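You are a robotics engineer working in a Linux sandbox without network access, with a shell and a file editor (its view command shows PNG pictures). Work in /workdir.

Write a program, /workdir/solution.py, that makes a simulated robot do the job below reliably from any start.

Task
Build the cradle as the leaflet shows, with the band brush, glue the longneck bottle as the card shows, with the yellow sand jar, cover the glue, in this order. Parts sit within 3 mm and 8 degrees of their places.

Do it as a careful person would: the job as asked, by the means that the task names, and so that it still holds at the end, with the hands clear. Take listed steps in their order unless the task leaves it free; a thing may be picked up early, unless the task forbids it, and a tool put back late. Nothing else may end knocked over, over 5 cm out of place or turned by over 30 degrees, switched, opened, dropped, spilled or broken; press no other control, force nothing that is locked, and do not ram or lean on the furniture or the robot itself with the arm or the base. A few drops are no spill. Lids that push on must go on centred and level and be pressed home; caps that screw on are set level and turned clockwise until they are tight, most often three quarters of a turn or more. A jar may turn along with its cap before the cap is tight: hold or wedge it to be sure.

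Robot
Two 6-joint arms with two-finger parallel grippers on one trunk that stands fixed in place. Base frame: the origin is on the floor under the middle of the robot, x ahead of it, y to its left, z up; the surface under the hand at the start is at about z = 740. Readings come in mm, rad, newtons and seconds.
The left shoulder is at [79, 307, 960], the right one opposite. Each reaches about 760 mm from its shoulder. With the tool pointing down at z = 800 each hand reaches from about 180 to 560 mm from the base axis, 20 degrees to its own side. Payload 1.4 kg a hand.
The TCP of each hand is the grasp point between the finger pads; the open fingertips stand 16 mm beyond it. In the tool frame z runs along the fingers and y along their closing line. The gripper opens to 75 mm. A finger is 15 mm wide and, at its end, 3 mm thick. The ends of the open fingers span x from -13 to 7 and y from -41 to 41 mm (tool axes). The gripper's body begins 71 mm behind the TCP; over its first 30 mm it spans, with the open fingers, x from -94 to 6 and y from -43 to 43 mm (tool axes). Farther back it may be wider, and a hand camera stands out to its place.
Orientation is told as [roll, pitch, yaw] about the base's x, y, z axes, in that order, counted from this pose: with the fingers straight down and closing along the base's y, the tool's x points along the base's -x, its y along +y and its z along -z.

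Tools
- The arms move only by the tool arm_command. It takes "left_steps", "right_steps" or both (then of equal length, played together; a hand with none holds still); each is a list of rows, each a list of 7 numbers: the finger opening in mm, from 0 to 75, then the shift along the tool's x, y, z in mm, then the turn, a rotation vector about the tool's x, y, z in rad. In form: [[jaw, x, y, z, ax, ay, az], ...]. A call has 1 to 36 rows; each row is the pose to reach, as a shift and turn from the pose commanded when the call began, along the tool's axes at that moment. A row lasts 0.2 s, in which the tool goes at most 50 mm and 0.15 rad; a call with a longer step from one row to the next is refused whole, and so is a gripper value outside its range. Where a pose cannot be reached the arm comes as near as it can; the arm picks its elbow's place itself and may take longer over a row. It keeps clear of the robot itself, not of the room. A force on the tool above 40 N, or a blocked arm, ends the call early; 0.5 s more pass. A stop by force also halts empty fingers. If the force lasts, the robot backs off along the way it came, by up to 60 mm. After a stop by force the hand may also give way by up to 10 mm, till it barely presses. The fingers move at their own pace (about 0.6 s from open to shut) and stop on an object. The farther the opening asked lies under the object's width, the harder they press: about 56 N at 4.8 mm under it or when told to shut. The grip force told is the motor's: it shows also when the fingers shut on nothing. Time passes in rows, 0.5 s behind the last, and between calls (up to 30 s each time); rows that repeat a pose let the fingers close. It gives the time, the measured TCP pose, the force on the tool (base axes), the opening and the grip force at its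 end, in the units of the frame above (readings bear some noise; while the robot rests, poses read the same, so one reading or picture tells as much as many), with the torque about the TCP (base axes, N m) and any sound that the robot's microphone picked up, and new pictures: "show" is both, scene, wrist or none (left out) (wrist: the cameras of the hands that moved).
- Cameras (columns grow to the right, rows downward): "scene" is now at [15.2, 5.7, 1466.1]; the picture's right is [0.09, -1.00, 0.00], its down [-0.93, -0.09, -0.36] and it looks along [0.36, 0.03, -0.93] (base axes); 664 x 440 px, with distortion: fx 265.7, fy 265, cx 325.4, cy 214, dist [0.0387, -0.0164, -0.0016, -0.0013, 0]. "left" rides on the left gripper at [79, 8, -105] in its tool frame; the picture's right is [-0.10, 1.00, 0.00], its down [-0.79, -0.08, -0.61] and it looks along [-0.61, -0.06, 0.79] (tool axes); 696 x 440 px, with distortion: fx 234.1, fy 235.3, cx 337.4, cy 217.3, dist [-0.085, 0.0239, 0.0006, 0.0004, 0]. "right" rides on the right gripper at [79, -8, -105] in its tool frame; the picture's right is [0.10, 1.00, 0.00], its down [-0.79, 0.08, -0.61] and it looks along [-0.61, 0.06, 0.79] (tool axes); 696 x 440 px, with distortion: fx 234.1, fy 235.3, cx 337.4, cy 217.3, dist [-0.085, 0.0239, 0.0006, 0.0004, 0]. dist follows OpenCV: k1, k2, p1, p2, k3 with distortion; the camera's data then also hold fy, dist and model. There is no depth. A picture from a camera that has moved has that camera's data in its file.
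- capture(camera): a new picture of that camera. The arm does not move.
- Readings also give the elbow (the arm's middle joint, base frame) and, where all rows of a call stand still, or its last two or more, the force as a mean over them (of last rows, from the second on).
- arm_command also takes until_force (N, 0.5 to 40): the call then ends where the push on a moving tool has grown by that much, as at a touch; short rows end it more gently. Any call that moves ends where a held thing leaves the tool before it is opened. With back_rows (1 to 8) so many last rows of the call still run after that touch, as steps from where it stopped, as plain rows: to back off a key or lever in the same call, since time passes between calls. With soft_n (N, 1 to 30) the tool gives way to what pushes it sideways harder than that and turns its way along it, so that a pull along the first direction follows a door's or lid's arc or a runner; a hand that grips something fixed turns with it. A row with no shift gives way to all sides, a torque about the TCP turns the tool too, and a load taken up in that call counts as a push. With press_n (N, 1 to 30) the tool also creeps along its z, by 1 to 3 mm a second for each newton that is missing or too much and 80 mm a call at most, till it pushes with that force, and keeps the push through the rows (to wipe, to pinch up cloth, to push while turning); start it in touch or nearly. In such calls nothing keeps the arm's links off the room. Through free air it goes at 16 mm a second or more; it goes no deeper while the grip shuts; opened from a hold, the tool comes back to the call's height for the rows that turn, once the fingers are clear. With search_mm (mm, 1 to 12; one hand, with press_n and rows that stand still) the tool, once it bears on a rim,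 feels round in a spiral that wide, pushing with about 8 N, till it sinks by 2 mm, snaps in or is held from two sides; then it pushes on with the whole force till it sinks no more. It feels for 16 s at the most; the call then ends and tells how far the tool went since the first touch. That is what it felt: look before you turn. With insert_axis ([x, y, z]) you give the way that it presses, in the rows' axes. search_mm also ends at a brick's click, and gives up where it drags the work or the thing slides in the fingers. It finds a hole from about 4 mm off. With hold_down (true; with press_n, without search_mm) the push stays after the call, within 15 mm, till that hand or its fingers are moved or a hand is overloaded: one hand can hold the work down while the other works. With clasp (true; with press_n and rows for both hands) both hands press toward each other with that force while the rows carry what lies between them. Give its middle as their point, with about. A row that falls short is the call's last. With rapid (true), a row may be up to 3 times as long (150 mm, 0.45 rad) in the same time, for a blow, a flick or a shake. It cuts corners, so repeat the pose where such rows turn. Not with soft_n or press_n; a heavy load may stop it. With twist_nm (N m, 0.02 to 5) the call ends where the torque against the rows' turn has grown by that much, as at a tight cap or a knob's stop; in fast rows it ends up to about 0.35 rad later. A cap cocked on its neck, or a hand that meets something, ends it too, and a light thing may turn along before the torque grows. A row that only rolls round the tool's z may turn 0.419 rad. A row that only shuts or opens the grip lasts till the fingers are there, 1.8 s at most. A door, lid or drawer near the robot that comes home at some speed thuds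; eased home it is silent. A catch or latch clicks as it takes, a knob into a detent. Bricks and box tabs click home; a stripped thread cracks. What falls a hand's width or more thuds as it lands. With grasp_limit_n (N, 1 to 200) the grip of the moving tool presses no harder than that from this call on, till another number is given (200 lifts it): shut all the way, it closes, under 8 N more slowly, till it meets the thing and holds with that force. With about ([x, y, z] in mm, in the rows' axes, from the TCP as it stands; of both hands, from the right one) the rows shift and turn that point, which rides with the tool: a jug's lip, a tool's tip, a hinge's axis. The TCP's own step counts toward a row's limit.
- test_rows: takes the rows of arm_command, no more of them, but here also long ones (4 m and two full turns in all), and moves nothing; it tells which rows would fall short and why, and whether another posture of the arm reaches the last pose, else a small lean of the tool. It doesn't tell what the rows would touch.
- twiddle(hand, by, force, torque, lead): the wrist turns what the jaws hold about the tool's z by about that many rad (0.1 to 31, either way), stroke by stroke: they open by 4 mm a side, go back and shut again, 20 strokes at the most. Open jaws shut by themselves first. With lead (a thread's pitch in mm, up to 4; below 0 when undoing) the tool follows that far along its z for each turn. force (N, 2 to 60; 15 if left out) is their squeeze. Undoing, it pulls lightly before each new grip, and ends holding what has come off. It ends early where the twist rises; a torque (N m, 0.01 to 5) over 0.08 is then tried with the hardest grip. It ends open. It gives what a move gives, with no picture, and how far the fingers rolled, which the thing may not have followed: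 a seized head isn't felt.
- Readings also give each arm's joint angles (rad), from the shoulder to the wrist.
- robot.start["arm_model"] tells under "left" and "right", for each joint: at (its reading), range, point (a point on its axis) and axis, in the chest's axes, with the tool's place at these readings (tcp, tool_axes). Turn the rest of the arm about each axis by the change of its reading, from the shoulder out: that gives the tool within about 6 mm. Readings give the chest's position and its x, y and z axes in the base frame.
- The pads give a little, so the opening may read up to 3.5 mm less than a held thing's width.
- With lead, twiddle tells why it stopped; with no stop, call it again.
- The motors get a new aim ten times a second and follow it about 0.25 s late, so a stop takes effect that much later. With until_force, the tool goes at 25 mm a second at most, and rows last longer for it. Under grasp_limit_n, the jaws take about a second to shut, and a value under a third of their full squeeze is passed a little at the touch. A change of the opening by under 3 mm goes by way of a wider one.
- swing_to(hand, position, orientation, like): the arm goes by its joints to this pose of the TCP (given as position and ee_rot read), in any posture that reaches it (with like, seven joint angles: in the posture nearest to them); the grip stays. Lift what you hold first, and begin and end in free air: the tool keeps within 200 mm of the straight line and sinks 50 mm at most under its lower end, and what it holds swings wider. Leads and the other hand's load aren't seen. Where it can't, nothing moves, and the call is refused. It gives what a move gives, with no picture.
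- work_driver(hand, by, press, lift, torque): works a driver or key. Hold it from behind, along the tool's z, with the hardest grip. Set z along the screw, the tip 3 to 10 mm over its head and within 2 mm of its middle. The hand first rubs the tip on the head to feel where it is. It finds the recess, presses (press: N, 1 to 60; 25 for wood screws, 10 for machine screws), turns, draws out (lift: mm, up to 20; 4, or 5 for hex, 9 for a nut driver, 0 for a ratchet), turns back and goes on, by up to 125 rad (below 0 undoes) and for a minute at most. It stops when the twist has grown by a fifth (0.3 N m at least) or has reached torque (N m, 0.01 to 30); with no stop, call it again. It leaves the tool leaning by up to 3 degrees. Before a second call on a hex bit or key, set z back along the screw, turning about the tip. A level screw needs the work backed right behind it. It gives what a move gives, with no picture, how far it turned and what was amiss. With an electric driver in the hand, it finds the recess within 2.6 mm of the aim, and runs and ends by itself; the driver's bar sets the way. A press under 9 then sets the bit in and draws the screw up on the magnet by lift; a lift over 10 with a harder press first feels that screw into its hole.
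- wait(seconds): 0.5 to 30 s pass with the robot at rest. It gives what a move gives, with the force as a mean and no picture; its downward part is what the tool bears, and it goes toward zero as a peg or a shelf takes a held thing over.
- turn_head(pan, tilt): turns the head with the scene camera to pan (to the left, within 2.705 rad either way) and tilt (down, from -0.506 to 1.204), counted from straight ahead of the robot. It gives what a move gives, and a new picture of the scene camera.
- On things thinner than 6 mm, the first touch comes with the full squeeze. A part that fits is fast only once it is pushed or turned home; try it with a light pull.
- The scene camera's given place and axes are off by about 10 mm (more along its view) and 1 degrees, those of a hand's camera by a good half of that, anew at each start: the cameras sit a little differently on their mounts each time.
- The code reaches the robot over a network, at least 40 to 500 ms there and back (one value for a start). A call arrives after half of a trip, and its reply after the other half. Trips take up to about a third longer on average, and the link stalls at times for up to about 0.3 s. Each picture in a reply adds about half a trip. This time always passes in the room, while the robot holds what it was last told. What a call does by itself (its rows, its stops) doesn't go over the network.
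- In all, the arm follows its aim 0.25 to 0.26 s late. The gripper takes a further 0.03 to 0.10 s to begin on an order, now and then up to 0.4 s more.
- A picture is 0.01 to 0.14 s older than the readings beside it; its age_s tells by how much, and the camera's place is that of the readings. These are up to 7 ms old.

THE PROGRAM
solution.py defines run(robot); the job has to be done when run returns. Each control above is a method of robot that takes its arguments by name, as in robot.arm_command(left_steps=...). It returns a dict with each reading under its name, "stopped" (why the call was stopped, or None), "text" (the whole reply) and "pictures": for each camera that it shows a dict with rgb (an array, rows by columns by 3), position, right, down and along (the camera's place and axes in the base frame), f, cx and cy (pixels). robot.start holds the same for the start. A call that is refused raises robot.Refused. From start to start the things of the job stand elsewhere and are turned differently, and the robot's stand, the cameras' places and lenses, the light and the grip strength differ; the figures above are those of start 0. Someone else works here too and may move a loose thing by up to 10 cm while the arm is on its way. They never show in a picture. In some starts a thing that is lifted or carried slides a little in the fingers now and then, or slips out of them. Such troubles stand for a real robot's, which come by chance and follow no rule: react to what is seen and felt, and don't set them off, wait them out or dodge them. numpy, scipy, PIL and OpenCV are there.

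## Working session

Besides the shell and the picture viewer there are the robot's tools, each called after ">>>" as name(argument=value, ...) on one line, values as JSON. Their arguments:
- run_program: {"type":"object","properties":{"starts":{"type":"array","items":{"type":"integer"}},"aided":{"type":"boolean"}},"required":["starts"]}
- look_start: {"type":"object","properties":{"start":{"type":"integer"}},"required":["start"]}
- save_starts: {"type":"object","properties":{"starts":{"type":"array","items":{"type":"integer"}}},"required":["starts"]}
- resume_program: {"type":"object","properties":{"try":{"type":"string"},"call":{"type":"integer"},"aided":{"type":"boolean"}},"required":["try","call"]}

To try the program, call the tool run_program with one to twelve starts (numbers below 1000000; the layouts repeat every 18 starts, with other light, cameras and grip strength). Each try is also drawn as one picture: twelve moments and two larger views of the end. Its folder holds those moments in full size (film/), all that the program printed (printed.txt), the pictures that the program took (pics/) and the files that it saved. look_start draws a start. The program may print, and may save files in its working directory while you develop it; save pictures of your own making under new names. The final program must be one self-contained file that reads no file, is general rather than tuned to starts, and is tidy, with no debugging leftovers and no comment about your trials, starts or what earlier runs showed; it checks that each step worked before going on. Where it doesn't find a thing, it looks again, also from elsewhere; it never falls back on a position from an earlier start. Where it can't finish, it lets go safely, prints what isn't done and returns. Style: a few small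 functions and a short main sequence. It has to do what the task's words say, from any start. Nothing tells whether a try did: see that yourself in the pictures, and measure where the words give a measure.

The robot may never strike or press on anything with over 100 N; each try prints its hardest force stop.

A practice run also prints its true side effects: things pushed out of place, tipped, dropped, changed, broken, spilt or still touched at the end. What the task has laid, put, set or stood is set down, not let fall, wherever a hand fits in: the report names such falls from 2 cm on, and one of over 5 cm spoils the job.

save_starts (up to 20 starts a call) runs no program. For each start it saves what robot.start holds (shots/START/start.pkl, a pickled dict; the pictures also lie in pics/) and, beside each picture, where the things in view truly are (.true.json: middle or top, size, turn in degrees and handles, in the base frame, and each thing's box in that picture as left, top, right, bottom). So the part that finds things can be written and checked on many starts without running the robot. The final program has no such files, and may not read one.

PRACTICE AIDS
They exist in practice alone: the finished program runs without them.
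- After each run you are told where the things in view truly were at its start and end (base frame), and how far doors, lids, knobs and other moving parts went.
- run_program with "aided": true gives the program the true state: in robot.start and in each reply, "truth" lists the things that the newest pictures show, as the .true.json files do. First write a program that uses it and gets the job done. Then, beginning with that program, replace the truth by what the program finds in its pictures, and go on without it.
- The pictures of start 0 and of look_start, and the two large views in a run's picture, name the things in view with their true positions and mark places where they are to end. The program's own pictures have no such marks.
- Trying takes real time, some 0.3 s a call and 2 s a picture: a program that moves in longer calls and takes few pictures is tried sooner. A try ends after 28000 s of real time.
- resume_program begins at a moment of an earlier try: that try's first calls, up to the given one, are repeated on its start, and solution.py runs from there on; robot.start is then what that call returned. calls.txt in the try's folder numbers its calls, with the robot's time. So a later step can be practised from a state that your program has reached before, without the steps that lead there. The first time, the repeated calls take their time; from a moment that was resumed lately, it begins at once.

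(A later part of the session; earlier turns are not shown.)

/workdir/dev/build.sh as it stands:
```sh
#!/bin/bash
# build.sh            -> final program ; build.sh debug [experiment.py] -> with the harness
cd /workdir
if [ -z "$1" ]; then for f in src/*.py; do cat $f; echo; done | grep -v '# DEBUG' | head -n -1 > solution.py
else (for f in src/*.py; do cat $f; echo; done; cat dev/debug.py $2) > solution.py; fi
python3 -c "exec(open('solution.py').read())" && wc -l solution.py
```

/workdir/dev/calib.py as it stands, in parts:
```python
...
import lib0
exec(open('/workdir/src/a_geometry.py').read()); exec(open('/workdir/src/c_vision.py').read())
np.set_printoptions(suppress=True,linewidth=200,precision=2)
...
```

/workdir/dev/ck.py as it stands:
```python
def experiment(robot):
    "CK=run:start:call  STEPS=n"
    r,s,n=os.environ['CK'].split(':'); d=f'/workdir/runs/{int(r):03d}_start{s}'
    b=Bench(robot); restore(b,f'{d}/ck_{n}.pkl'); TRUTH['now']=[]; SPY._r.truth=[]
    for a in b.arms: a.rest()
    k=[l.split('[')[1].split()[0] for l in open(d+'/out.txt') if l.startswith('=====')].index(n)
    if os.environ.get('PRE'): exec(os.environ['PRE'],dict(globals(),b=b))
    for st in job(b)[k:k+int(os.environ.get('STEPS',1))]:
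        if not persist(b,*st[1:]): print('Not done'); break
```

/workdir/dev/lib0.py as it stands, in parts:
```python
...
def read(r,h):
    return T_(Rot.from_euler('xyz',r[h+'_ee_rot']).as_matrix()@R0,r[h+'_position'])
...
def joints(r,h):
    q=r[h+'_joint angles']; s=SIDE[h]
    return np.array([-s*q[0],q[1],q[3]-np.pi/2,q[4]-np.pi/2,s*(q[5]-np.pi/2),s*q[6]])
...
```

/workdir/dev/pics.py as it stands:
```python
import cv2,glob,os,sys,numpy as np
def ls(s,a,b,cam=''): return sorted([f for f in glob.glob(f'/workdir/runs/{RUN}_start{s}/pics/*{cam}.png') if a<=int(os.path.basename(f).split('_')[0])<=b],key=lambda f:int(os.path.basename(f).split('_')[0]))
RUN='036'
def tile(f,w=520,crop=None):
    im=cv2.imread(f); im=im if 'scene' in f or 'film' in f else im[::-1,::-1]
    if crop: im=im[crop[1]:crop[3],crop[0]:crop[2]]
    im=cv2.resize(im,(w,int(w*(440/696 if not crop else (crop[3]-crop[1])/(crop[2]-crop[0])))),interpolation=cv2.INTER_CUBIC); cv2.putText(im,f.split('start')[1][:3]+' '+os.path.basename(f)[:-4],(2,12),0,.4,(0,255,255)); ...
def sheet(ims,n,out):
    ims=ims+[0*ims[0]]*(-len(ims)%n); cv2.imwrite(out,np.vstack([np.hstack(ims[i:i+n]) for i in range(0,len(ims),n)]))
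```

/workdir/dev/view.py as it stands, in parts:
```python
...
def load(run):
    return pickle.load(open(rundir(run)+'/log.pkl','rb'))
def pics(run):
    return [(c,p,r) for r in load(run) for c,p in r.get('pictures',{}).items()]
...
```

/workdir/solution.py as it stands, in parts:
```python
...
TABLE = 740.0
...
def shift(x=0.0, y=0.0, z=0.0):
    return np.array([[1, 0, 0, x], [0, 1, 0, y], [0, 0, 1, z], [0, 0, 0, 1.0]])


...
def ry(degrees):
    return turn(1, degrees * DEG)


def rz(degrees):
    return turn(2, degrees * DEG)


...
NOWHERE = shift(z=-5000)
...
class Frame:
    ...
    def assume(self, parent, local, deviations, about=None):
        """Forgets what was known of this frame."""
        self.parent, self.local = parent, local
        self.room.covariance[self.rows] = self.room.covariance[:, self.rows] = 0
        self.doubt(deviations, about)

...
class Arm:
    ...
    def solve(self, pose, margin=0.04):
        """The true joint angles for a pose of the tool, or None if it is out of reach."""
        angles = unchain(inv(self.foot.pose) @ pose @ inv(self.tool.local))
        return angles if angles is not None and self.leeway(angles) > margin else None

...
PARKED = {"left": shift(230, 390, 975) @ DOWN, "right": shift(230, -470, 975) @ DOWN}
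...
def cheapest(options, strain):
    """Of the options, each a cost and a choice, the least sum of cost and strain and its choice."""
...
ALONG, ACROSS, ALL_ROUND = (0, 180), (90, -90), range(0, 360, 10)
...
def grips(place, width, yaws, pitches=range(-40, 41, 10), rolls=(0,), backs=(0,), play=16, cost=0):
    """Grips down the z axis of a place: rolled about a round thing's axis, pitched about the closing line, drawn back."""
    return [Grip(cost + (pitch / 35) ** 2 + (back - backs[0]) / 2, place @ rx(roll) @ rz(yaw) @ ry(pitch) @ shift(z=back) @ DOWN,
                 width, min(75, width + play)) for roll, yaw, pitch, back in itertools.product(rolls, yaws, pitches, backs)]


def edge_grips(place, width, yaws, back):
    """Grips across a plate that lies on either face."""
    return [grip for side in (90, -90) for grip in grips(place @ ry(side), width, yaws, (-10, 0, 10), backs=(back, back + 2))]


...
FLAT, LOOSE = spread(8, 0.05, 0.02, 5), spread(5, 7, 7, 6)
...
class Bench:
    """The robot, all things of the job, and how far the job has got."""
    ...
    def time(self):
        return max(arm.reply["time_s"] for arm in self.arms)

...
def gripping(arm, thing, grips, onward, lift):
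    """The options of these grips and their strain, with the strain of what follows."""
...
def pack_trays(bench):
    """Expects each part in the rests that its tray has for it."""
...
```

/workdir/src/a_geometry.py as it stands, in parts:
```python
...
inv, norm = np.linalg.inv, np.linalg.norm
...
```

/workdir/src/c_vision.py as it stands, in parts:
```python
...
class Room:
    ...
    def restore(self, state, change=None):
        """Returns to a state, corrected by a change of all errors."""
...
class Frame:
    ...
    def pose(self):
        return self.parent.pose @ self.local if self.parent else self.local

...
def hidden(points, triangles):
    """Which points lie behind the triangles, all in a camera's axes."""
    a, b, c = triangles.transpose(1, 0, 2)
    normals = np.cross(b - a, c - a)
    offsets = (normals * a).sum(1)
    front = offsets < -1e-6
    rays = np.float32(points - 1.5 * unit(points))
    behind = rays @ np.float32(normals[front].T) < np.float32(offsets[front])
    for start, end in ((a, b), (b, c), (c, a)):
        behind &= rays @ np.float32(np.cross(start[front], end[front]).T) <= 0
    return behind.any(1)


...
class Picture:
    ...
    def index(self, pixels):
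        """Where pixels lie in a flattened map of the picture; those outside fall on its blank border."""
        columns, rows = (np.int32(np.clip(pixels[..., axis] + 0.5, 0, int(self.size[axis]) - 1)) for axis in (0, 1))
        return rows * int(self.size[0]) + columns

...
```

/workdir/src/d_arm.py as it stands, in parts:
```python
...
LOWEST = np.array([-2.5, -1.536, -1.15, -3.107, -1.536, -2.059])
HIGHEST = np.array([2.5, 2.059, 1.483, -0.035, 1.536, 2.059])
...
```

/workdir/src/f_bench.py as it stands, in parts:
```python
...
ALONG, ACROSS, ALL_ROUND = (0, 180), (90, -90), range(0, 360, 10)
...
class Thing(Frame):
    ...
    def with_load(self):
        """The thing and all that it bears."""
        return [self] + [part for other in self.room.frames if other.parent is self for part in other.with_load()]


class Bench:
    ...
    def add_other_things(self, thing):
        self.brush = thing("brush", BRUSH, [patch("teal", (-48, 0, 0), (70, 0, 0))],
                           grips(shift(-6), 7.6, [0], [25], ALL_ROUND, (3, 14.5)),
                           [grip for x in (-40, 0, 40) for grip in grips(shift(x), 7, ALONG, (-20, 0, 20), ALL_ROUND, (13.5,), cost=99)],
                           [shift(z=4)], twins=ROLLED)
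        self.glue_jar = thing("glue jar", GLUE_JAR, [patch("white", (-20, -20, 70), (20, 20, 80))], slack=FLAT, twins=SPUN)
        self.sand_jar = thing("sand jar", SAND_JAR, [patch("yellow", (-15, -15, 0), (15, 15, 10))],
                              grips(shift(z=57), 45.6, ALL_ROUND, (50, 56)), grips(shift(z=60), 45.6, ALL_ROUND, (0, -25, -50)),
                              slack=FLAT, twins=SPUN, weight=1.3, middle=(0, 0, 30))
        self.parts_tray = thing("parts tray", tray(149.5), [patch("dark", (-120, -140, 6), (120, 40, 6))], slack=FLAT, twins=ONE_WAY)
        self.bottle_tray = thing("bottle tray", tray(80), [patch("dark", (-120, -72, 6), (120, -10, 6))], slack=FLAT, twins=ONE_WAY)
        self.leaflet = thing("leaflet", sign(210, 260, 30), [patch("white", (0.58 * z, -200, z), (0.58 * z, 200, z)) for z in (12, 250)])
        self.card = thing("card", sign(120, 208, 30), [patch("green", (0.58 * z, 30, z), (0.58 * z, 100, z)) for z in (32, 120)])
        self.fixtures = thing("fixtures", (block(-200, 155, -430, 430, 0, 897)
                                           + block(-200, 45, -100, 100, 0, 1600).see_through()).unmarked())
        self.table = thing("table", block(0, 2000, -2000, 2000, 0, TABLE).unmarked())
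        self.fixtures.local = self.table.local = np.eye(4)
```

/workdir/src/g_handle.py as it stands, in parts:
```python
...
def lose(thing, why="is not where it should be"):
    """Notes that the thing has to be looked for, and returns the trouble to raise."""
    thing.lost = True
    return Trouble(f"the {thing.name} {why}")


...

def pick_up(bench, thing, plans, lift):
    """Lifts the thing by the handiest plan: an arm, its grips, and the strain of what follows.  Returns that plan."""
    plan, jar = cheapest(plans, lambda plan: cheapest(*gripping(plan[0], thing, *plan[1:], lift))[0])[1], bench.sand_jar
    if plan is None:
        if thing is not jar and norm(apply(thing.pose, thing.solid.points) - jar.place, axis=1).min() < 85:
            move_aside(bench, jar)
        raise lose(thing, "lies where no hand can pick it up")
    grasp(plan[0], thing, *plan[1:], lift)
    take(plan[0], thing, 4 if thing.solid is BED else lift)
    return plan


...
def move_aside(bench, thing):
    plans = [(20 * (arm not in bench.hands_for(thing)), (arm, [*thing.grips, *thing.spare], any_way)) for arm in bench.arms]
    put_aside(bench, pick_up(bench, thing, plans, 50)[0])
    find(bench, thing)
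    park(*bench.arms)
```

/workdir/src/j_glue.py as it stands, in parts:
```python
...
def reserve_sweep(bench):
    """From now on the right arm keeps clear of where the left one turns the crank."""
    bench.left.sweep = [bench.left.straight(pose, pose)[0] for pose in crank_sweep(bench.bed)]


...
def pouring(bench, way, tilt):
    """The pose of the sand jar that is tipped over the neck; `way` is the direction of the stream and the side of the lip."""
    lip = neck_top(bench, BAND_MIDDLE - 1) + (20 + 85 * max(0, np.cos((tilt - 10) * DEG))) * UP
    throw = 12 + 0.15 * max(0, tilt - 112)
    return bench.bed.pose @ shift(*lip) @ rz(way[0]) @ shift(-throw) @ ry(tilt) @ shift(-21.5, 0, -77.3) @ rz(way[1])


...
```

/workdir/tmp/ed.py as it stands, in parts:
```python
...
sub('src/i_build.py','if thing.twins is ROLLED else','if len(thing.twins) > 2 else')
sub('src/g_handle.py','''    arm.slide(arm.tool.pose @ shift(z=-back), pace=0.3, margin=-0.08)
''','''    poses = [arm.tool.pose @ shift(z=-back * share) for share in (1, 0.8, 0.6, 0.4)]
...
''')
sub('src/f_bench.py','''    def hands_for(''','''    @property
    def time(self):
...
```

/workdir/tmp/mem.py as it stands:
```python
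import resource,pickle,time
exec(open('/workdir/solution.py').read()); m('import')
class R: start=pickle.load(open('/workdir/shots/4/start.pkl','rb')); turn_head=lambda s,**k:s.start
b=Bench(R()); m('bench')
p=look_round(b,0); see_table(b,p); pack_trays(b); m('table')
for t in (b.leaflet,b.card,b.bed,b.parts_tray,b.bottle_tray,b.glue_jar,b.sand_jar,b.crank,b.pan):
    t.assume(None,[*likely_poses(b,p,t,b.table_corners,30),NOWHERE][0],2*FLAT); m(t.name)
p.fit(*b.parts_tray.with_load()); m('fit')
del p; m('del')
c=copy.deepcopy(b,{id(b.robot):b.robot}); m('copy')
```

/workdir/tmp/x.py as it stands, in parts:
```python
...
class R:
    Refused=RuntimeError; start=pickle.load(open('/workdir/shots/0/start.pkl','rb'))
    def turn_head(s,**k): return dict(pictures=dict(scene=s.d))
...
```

View /workdir/tmp/a.png

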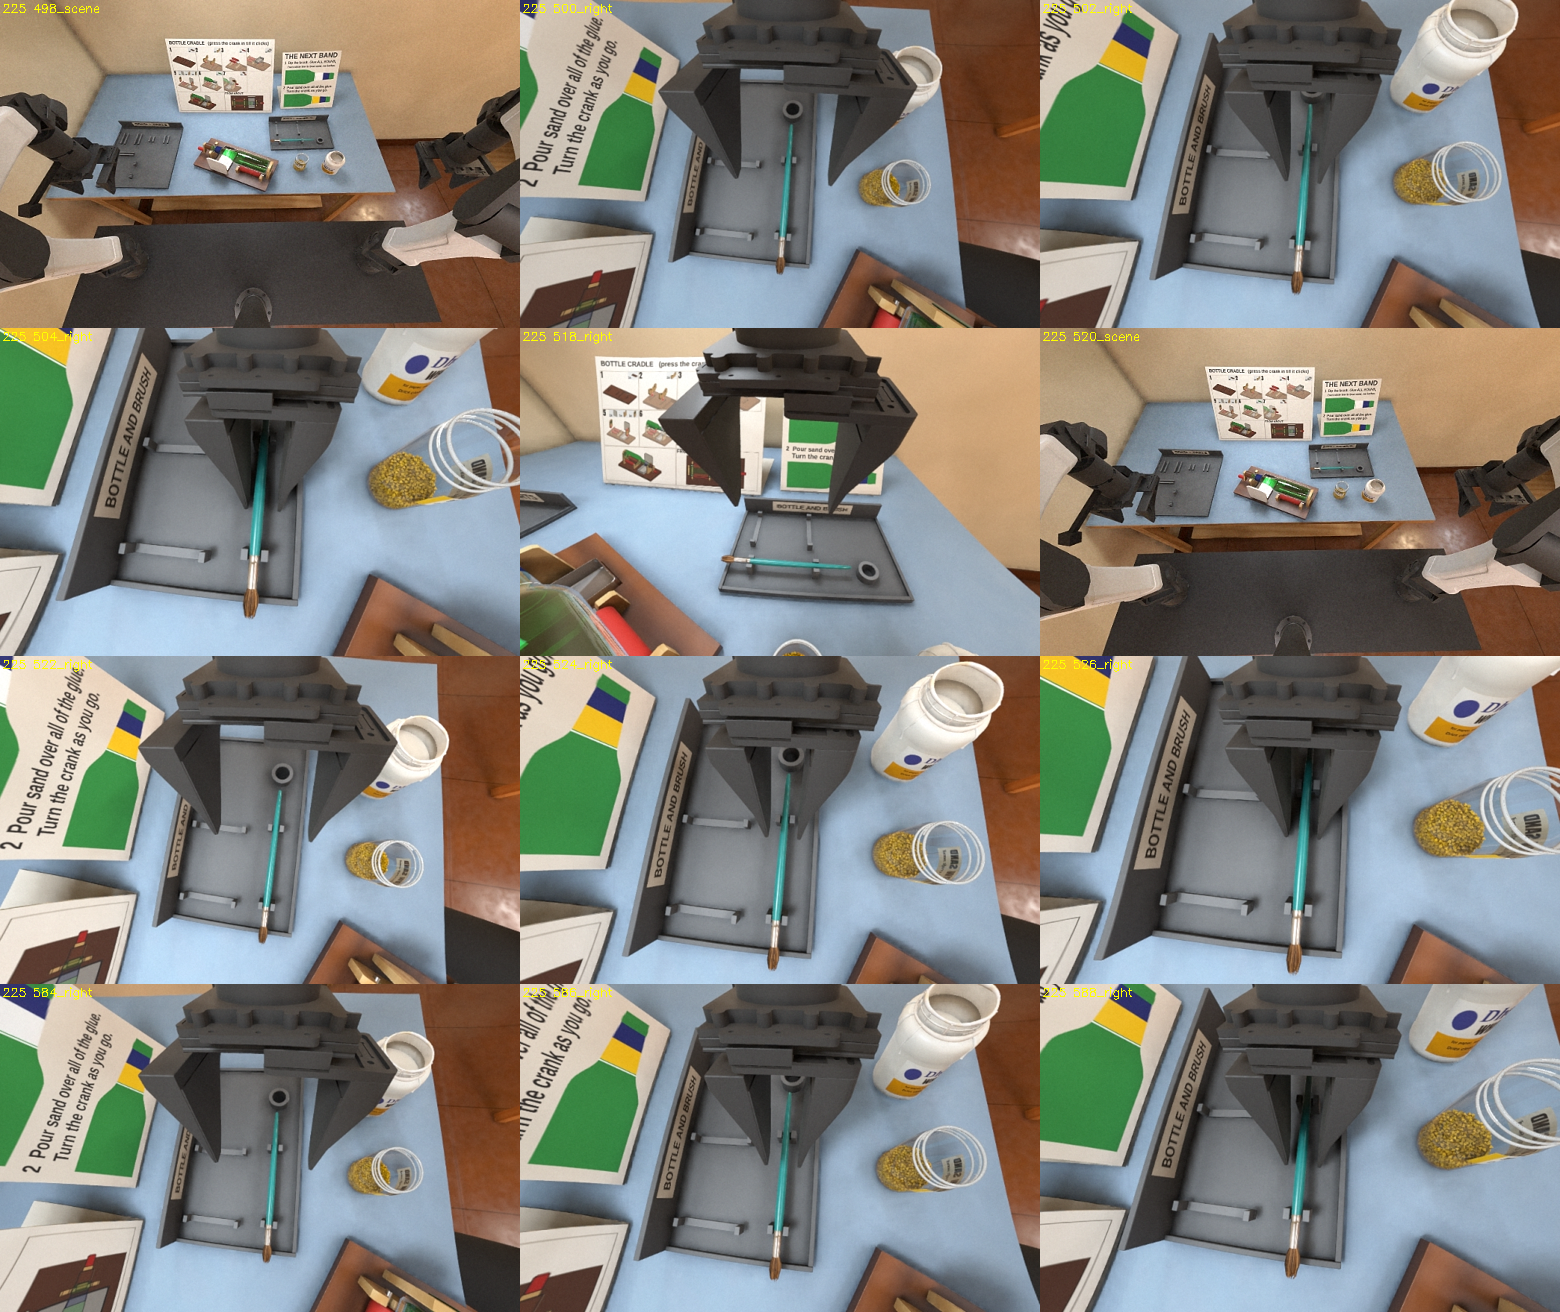

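View /workdir/tmp/b.png

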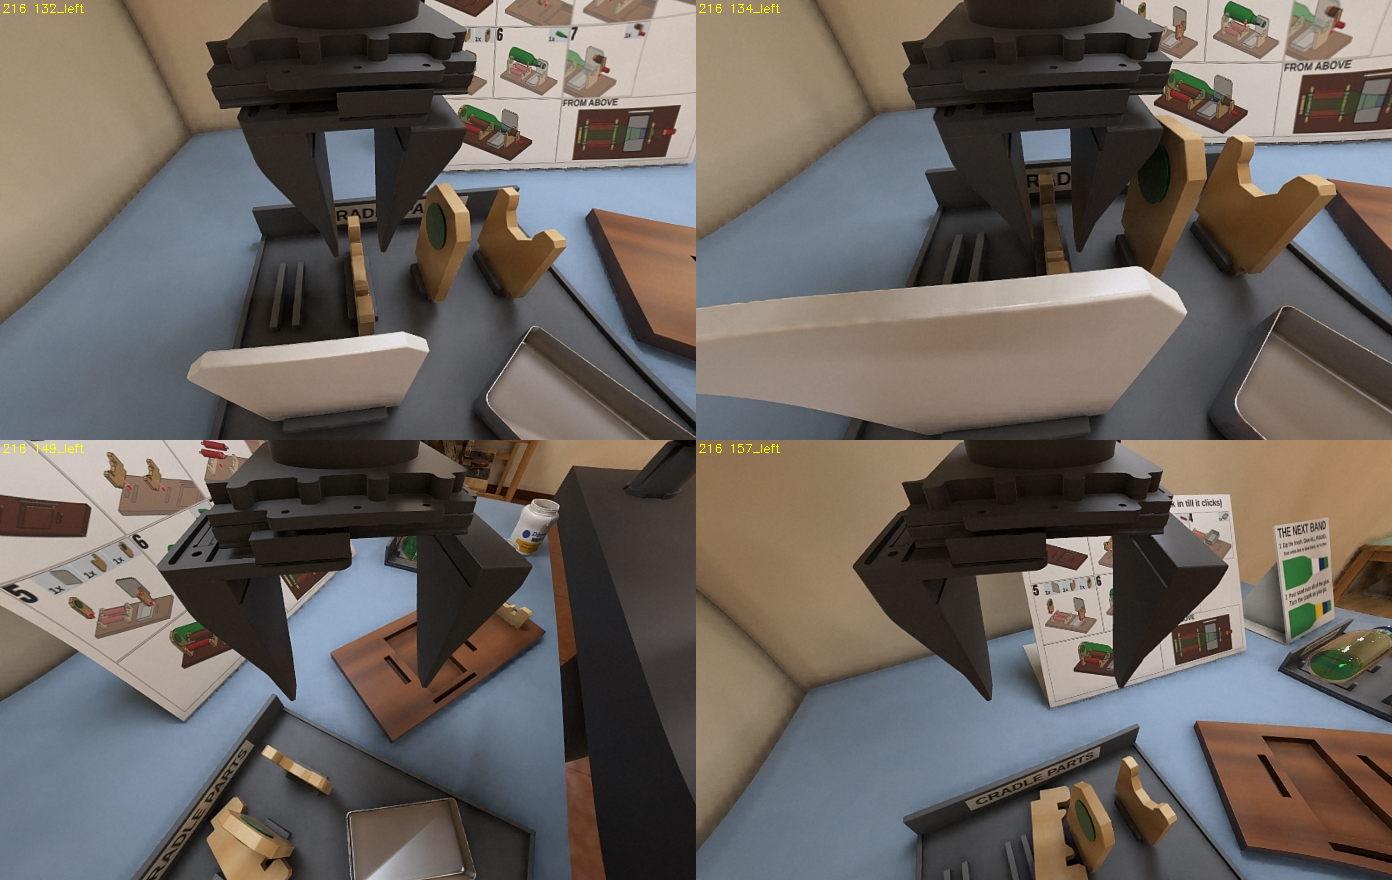

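```bash
cd /workdir; sed -n '476,482p;497,502p;518,523p;538,546p' runs/036_start225/calls.txt | cut -d' ' -f1,2 | tr '\n' ';'; echo; python3 - <<'E'
import pickle,glob
for d in sorted(glob.glob('/workdir/runs/034_*')):
    L=pickle.load(open(d+'/log.pkl','rb')); o=[]
    for i,x in enumerate(L[:-2]):
        if x['args'].get('grasp_limit_n')==50:
            h=x['hand']; w=[y[h+'_gripper_width'] for y in L[i:i+3]]
            if L[i+1].get('held')=='brush' or abs(w[0]-w[1])>1.2: o.append((L[i+1].get('held'),w,round(x['time_s']-L[i-1]['time_s'],1),x[h+'_finger_force']))
    print(d[-3:],str(o)[:220])
exec(open('/workdir/dev/pics.py').read())
ims=[]
for s in (217,221,222,225,228,231,232,233): ims+=[tile(ls(s,0,9999,'left')[-3],696)]
sheet(ims,2,'/workdir/tmp/a.png')
E
```

```text
476 1236.1;477 1239.6;478 1240.8;479 1242.5;480 1244.0;481 1245.8;482 1247.1;497 1284.0;498 1287.2;499 1288.5;500 1290.3;501 1292.0;502 1293.3;518 1334.2;519 1335.5;520 1337.2;521 1338.7;522 1340.4;523 1341.7;538 1379.7;539 1383.0;540 1384.2;541 1386.1;542 1387.5;543 1388.8;544 1390.6;545 1392.7;546 1394.3;
198 [('brush', [6.6, 6.6, 6.6], 1.5, 50.2)]
201 [('brush', [6.7, 6.7, 6.7], 1.2, 49.2)]
203 [('brush', [6.8, 6.8, 6.8], 1.0, 55.2)]
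205 [('brush', [6.6, 6.6, 6.6], 1.2, 50.4)]
206 [('brush', [6.8, 6.8, 6.8], 1.6, 53.7)]
207 [('brush', [6.5, 6.5, 6.5], 1.0, 53.4)]
208 [('brush', [6.7, 6.7, 6.7], 1.1, 51.9)]
209 [('brush', [6.8, 6.8, 6.8], 1.1, 49.9)]
210 [('brush', [6.7, 6.7, 6.7], 1.7, 55.0)]
212 [('brush', [6.7, 6.7, 6.7], 1.3, 52.6)]
214 [('fork', [8.5, 0.0, 0.0], 1.4, 51.8)]
215 [('brush', [6.8, 6.8, 6.8], 1.5, 51.8)]
```

View /workdir/tmp/a.png

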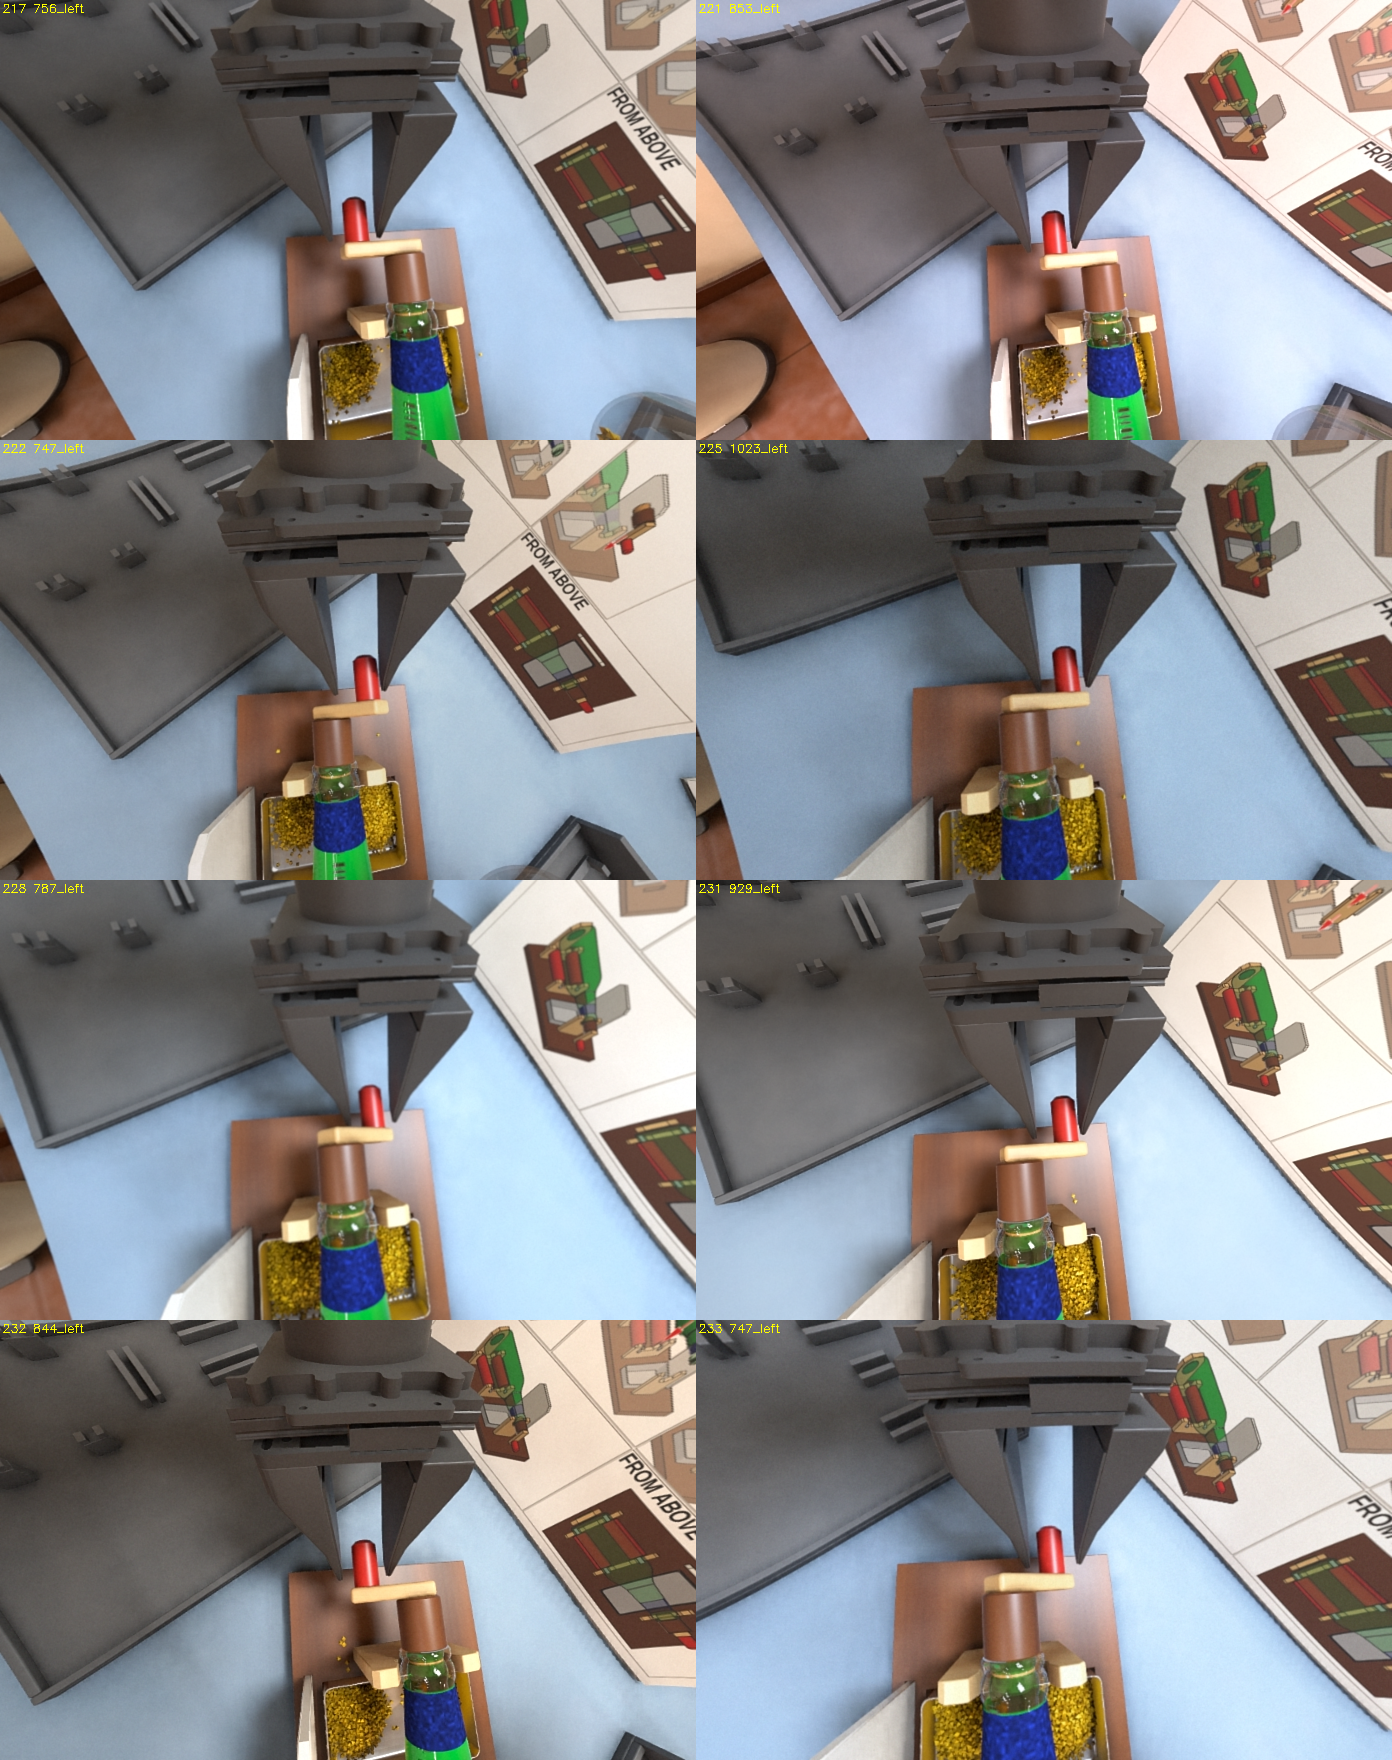

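```bash
cd /workdir; python3 - <<'E'
exec(open('/workdir/dev/pics.py').read()); import json
F=ls(225,498,600,'right'); P=[]
for f in F:
    d=json.load(open(f[:-3]+'json')); R=np.c_[d['right'],d['down'],d['along']]; M=np.array([[.1,1,0],[-.79,.08,-.61],[-.61,.06,.79]]); T=R@M; tcp=np.array(d['position'])-T@[79,-8,-105]
    if tcp[2]<790: print(os.path.basename(f),tcp.round(1),T[:,2].round(2)); P.append(f)
sheet([tile(f,400,(200,60,400,400)) for f in P[:5]],5,'/workdir/tmp/a.png')
E
cat > tmp/cheek.py <<'E'
import pickle,time
exec(open('/workdir/solution.py').read())
class R: start=pickle.load(open('/workdir/shots/0/start.pkl','rb'))
b=Bench(R()); pack_trays(b); b.parts_tray.assume(None,shift(339,411,TABLE)@rz(-93),FLAT); b.cheeks[0].local=NOWHERE
b.pan.assume(None,shift(298,345,746)@rz(120),FLAT)
for a in b.arms: a.joints.readings=a.solve(PARKED[a.name])-a.joints.local
c=b.cheeks[1]; c.assume(None,shift(429,415,757)@rz(91)@ry(90)@shift(z=-21),LOOSE)
def ok(G): return round(cheapest(*gripping(b.left,c,G,any_way,38))[0],1)
foot=edge_grips(shift(z=5),69,ALONG,12)
wide=[g for y in (32,-32) for side in (90,-90) for g in grips(shift(0,y,21)@ry(side),41.7,ACROSS,(-40,-30,-20,20,30,40),backs=(12,14))]
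print('all',ok(c.spare),ok(foot),ok(wide))
for t in (b.stop,b.fork,b.guard):
    t.local=NOWHERE; print('without',t.name,ok(c.spare),ok(foot),ok(wide),time.process_time())
E
OMP_NUM_THREADS=1 python3 tmp/cheek.py
```

```text
504_right.png [ 524.2 -156.8  759.9] [-0.05  0.41 -0.91]
526_right.png [ 528.  -173.7  759.7] [-0.05  0.42 -0.91]
547_right.png [ 528.1 -156.9  761.7] [-0.07  0.45 -0.89]
567_right.png [ 527.8 -157.2  759.9] [ 0.01  0.43 -0.9 ]
588_right.png [ 528.7 -159.2  763.4] [ 0.03  0.37 -0.93]
all 10.6 inf inf
without end stop 1.8 inf 2.5 1.31694857
without fork 1.8 inf 2.5 1.523095415
without guard 1.8 inf 2.5 1.712341043
```

View /workdir/tmp/a.png

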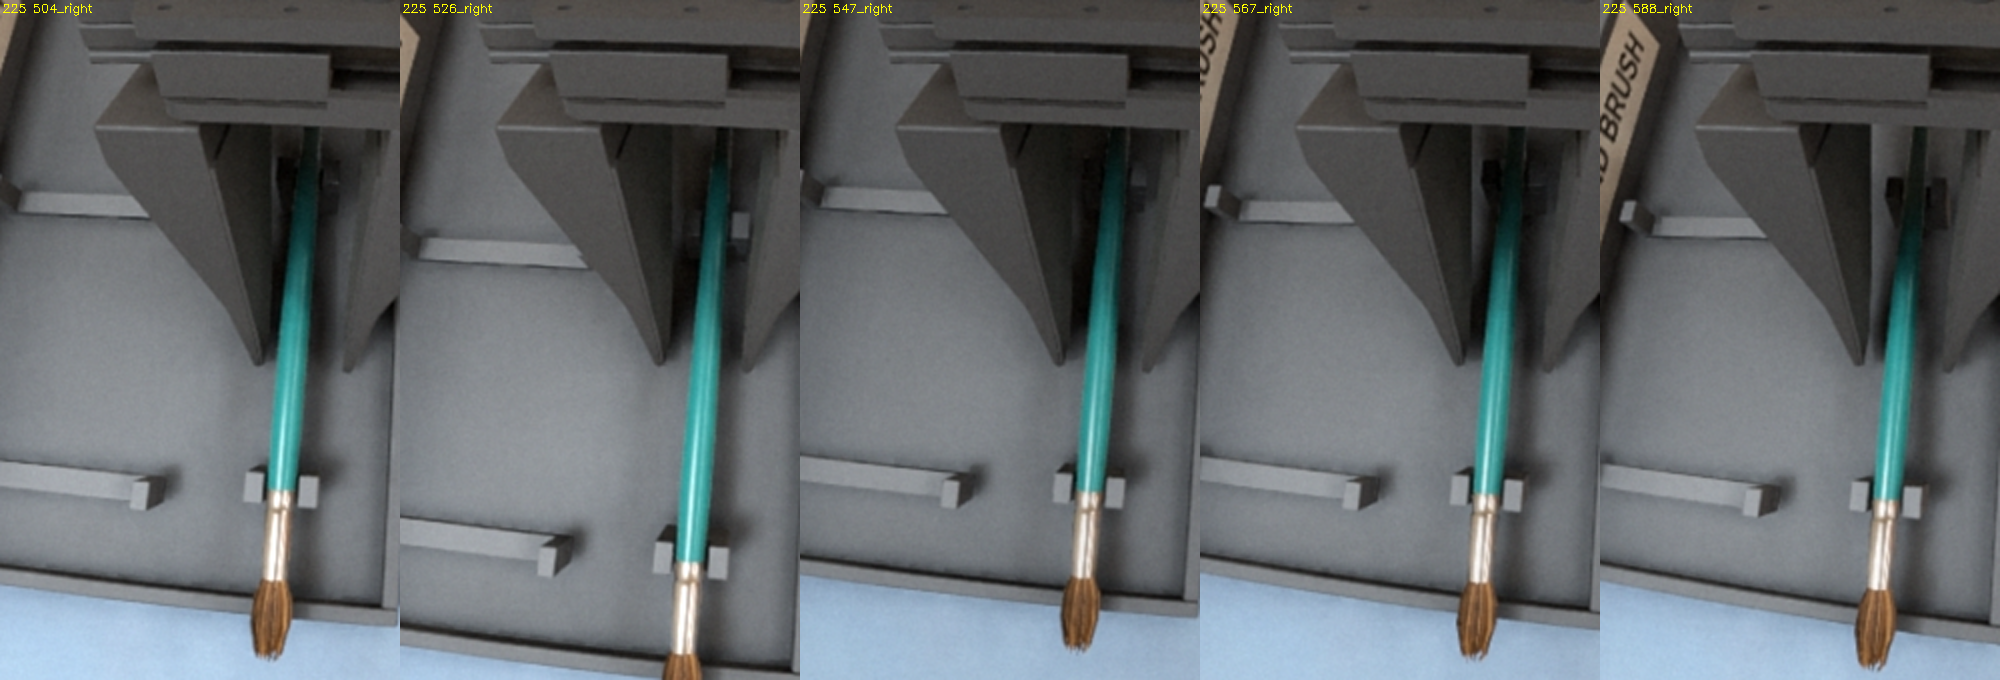

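```bash
cd /workdir; export OMP_NUM_THREADS=1 OPENBLAS_NUM_THREADS=1; python3 - <<'E'
def sub(p,a,b):
    s=open(p).read(); assert s.count(a)==1,a; open(p,'w').write(s.replace(a,b))
sub('src/f_bench.py',"[25], ALL_ROUND, (3, 14.5))","[25], ALL_ROUND, (5.5, 14.5))")
sub('src/c_vision.py','''camera's axes."""
    a, b, c = triangles''','''camera's axes."""
    if len(points) > 1000:
        return np.concatenate([hidden(half, triangles) for half in np.array_split(points, 2)])
    a, b, c = triangles''')
s=open('src/g_handle.py').read(); i,j=s.index('def pick_up('),s.index('        raise lose(thing, "lies where no hand')
open('src/g_handle.py','w').write(s[:i]+'''def handiest(thing, plans, lift):
    """The best plan to pick the thing up, if any will do; a plan is an arm, its grips, and the strain of what follows."""
    return cheapest(plans, lambda plan: cheapest(*gripping(plan[0], thing, *plan[1:], lift))[0])[1]


def hindrance(bench, thing, plans, lift):
    """A loose neighbour without which the thing could be picked up, if there is one."""
    loose = [other for other in bench.room.frames if getattr(other, "grips", None) and other not in (thing, *bench.bed.with_load())]
    for other in sorted(loose, key=lambda other: norm(other.place - thing.place))[:3]:
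        local, other.local = other.local, NOWHERE
        plan, other.local = handiest(thing, plans, lift), local
        if plan:
            return other
    return None


def pick_up(bench, thing, plans, lift, make_room=True):
    """Lifts the thing by the handiest plan, and returns that plan."""
    plan = handiest(thing, plans, lift)
    if plan is None:
        if make_room and (neighbour := hindrance(bench, thing, plans, lift)):
            move_aside(bench, neighbour)
'''+s[j:])
sub('src/g_handle.py',"pick_up(bench, thing, plans, 50)[0]","pick_up(bench, thing, plans, 50, make_room=False)[0]")
E
dev/build.sh; python3 tmp/mem.py | tail -3
grep -n "=====\|Trouble\|   way\|   jar" runs/034_start198/out.txt | tail -14 | cut -c1-130
cat > tmp/pre4.py <<'E'
reserve_sweep(b)
for way in WAYS:
  for t in (25,45,60,80,100,112,130):
    a=b.right.solve(pouring(b,way,t)@inv(b.sand_jar.local),-9)
    print('R',way,t,None if a is None else (np.minimum(a-b.right.joints.local-LOWEST,HIGHEST-a+b.right.joints.local)))
E
cat > tmp/pre5.py <<'E'
c=b.cheeks[1]; c.assume(None,b.parts_tray.pose@shift(-5.5,89,17)@rz(184)@ry(90)@shift(z=-21),LOOSE)
E
dev/build.sh debug dev/ck.py; N=$(grep "=====" runs/034_start198/out.txt | sed -n 4p | sed 's/.*\[\([0-9]*\) .*/\1/'); CK=34:198:$N STEPS=1 PRE="exec(open('/workdir/tmp/pre5.py').read(),{**globals(),'b':b})" timeout 60 python3 dev/fake.py 0 2>&1 | grep -E "Trouble|grip [lr]|aside |=====|END|Error|Not" | cut -c1-150
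```

```text
2222 solution.py
fit ['172312', '121116'] 5.5
del ['172312', '121116'] 5.5
copy ['172344', '52888'] 5.6
507:===== set_part guard [294 t=652] cpu 77 wall 15.0
541:===== set_part bottle [327 t=715] cpu 82 wall 16.5
585:===== set_crank  [356 t=776] cpu 92 wall 18.1
708:===== free_jar  [417 t=897] cpu 111 wall 23.4
710:===== glue_band  [419 t=902] cpu 111 wall 23.5
890:===== pour_sand  [594 t=1274] cpu 129 wall 49.1
922:   way (90, 350)
928:   jar [ -0.56   0.2   57.77 159.1  -13.79  73.18]
1004:Trouble: a place is out of the right arm's reach
1009:Trouble: found no way to pour the sand
1028:   way (90, 350)
1034:   jar [  0.5    0.31  55.86 158.61 -13.34  73.4 ]
1062:===== settle_bottle  [789 t=1742] cpu 170 wall 81.8
1071:===== empty_hands  [798 t=1754] cpu 171 wall 82.2
2370 solution.py
===== set_part cheek [2 t=2] cpu 1 wall 0.0
   grip left cheek 41.7 [-13.79 -29.57  21.  ] [ 0.98 -0.17 -0.  ] [ 0.17  0.98 -0.  ]
   grip right cheek 9 [ 0.  0. 31.] [ 0.    0.5  -0.87] [-0.   -0.87 -0.5 ]
END calls 45 t 86.60000000000005 cpu 3 wall 0
```

```bash
cd /workdir; python3 - <<'E'
exec(open('/workdir/dev/pics.py').read())
ims=[]
for s in (217,221,222,225,228,231,232,233): ims+=[tile(ls(s,0,9999,'right')[-2],500)]
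sheet(ims,3,'/workdir/tmp/a.png')
E
```

```text
(no output)
```

View /workdir/tmp/a.png

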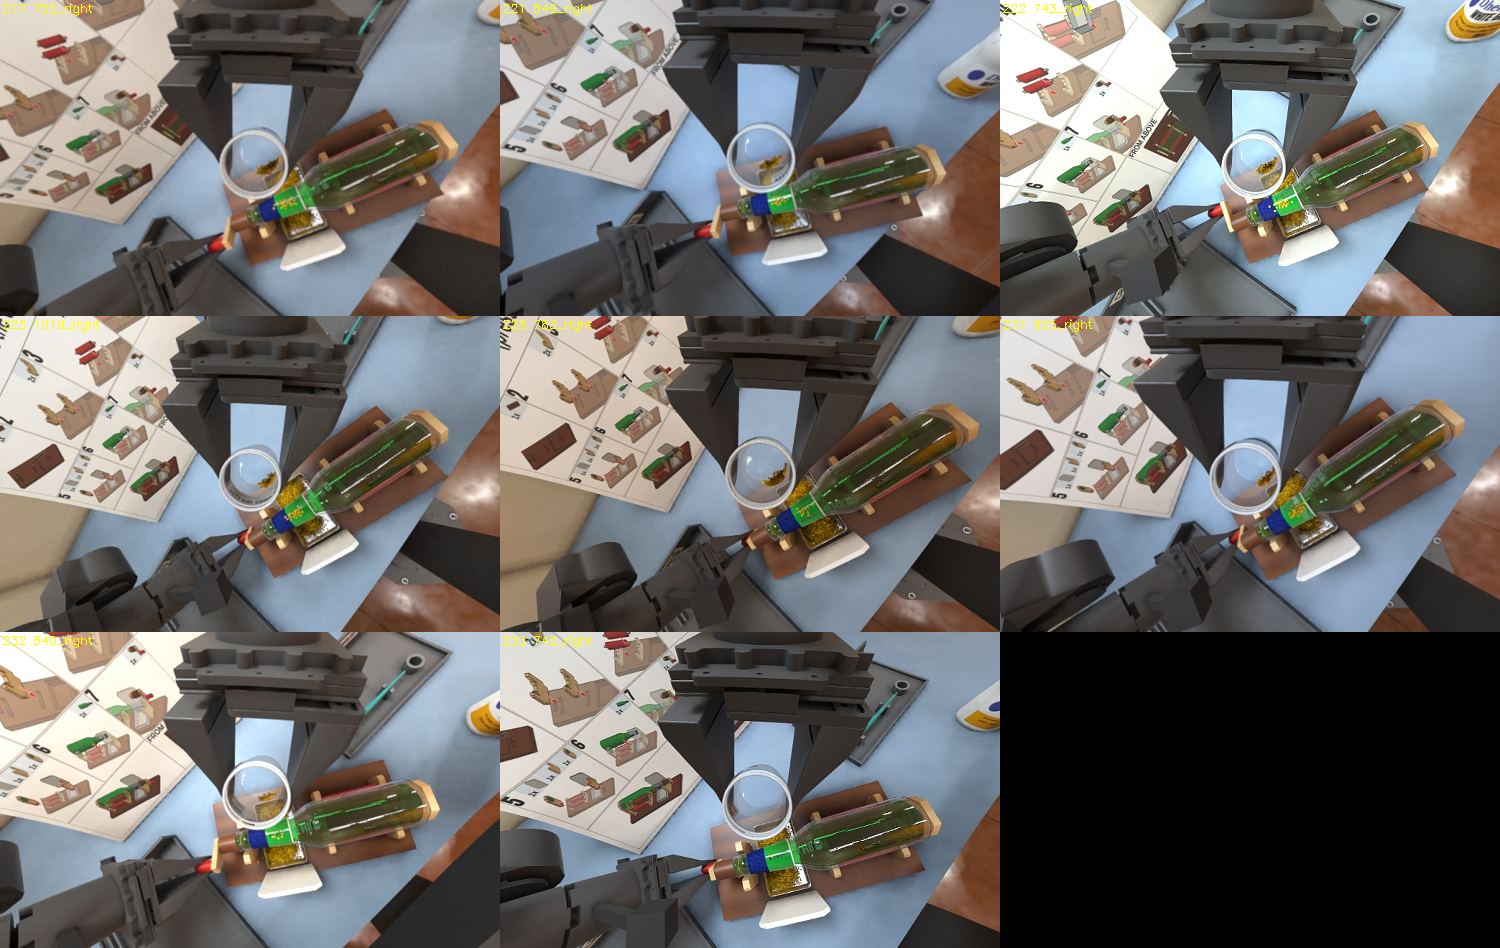

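```bash
cd /workdir; export OMP_NUM_THREADS=1 OPENBLAS_NUM_THREADS=1; sed -i 's/shift(-5.5,89,17)/shift(0,85,17)/' tmp/pre5.py; N=$(grep "=====" runs/034_start198/out.txt | sed -n 4p | sed 's/.*\[\([0-9]*\) .*/\1/'); (CK=34:198:$N STEPS=5 PRE="exec(open('/workdir/tmp/pre5.py').read(),{**globals(),'b':b})" timeout 45 python3 dev/fake.py 0 2>&1 | grep -E "Trouble|grip [lr]|aside |=====|END|Error|Not" | cut -c1-110) &
cat > tmp/pre4.py <<'E'
import glob
cks=sorted(int(f.split('_')[-1][:-4]) for f in glob.glob('/workdir/runs/034_start198/ck_*')); n=[k for k in cks if k>594][0]; restore(b,f'/workdir/runs/034_start198/ck_{n}.pkl')
print('R',n,b.tilt,len(b.sanded),rel(np.eye(4),inv(b.sand_jar.local)), inv(b.sand_jar.local)[:3,:3].round(2).tolist())
for way in [(90,350),(90,0),(90,340)]:
  for t in (25,60,100,115,130):
    a=b.right.solve(pouring(b,way,t)@inv(b.sand_jar.local),-9)
    print('R',way,t,None if a is None else (np.minimum(a-b.right.joints.local-LOWEST,HIGHEST-a+b.right.joints.local)))
E
CK=34:198:594 STEPS=0 PRE="exec(open('/workdir/tmp/pre4.py').read(),{**globals(),'b':b})" timeout 45 python3 dev/fake.py 0 2>&1 | grep -E "^R|Error" | cut -c1-170; grep "   sand " runs/034_start198/out.txt | cut -c1-90; grep -h "easiest pour\|   way" runs/034_*/out.txt | tr '\n' ' ' | sed 's/easiest pour the sand//g'; wait
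```

```text
R 789 130.0 8 [  0.62   0.18  55.75 158.46 -13.08  73.36] [[0.64, -0.17, 0.75], [-0.1, -0.99, -0.14], [0.76, 0.01, -0.65]]
R (90, 350) 25 [1.8  1.19 0.56 0.39 1.07 0.52]
R (90, 350) 60 [1.61 1.34 0.74 0.55 1.38 0.48]
R (90, 350) 100 [1.36 1.27 0.89 0.75 0.64 0.43]
R (90, 350) 115 [1.28 1.19 0.84 0.71 0.37 0.4 ]
R (90, 350) 130 [1.22 1.06 0.74 0.59 0.11 0.31]
R (90, 0) 25 None
R (90, 0) 60 [1.61 1.14 0.34 0.23 1.38 0.57]
R (90, 0) 100 [1.36 1.08 0.51 0.35 0.66 0.39]
R (90, 0) 115 [1.29 0.94 0.34 0.15 0.4  0.24]
R (90, 0) 130 None
R (90, 340) 25 [1.79 1.36 0.89 0.7  1.09 0.33]
R (90, 340) 60 [1.6  1.48 1.02 0.83 1.36 0.38]
R (90, 340) 100 [1.35 1.39 1.17 1.12 0.63 0.49]
R (90, 340) 115 [1.28 1.33 1.19 1.26 0.37 0.6 ]
R (90, 340) 130 [1.23 1.26 1.31 1.23 0.13 1.07]
   sand 112.4 0.0 [-0.12  0.13 57.42]
   sand 113.80000000000001 0.0 [-0.09  0.11 57.34]
   sand 115.20000000000002 0.006787330316742082 [-0.05  0.08 57.27]
   sand 116.60000000000002 0.07640449438202247 [-0.02  0.05 57.16]
   sand 118.14000000000003 0.15151515151515152 [ 0.26  0.   58.75]
   sand 119.83400000000003 0.25326797385620914 [ 1.35 -0.2  61.86]
   sand 121.69740000000003 0.4249201277955272 [ 1.35 -0.2  61.9 ]
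   sand 123.74714000000003 0.5309033280507132 [ 1.33 -0.2  61.96]
   sand 125.83142666666669 0.6134699853587116 [ 1.   -0.1  66.07]
   sand 128.95785666666666 0.7208835341365462 [ 0.61  0.23 55.79]
   sand 130.0 0.7658349328214972 [ 0.62  0.18 55.75]
   4.22    way (90, 350)    4.19    way (90, 350)    3.54    way (90, 310)    2.68    way (90, 310)    4.74    way (90, 160)    3.06    way (90, 290)    5.0    way (90, 60)    4.41    way (90, 80)    4.32    way (90, 240)    4.35    way (90, 130)    2.93    way (90, 150)    3.27    way (90, 170) ===== set_part cheek [2 t=2] cpu 1 wall 0.0
   grip left cheek 41.7 [-11.82 -29.92  21.  ] [ 0.98 -0.17 -0.  ] [ 0.17  0.98 -0.  ]
   grip right cheek 9 [ 0.  0. 31.] [ 0.    0.5  -0.87] [-0.   -0.87 -0.5 ]
===== set_part roller [44 t=86] cpu 3 wall 0.0
   grip left roller 22 [ 0.   -1.22  6.89] [-0.    0.17 -0.98] [ 1. -0. -0.]
===== set_part roller [71 t=145] cpu 8 wall 0.1
   grip left roller 22 [0. 0. 3.] [-0.  0. -1.] [ 1. -0. -0.]
===== set_part pan [97 t=204] cpu 13 wall 0.2
   grip left pan 3 [ -0.  -51.4  27. ] [ 0. -0. -1.] [-1.  0. -0.]
===== set_part end stop [127 t=264] cpu 15 wall 0.2
   grip left end stop 10 [ 0.  0. 70.] [ 0.  0. -1.] [-0. -1. -0.]
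END calls 157 t 325.1999999999995 cpu 16 wall 0
```

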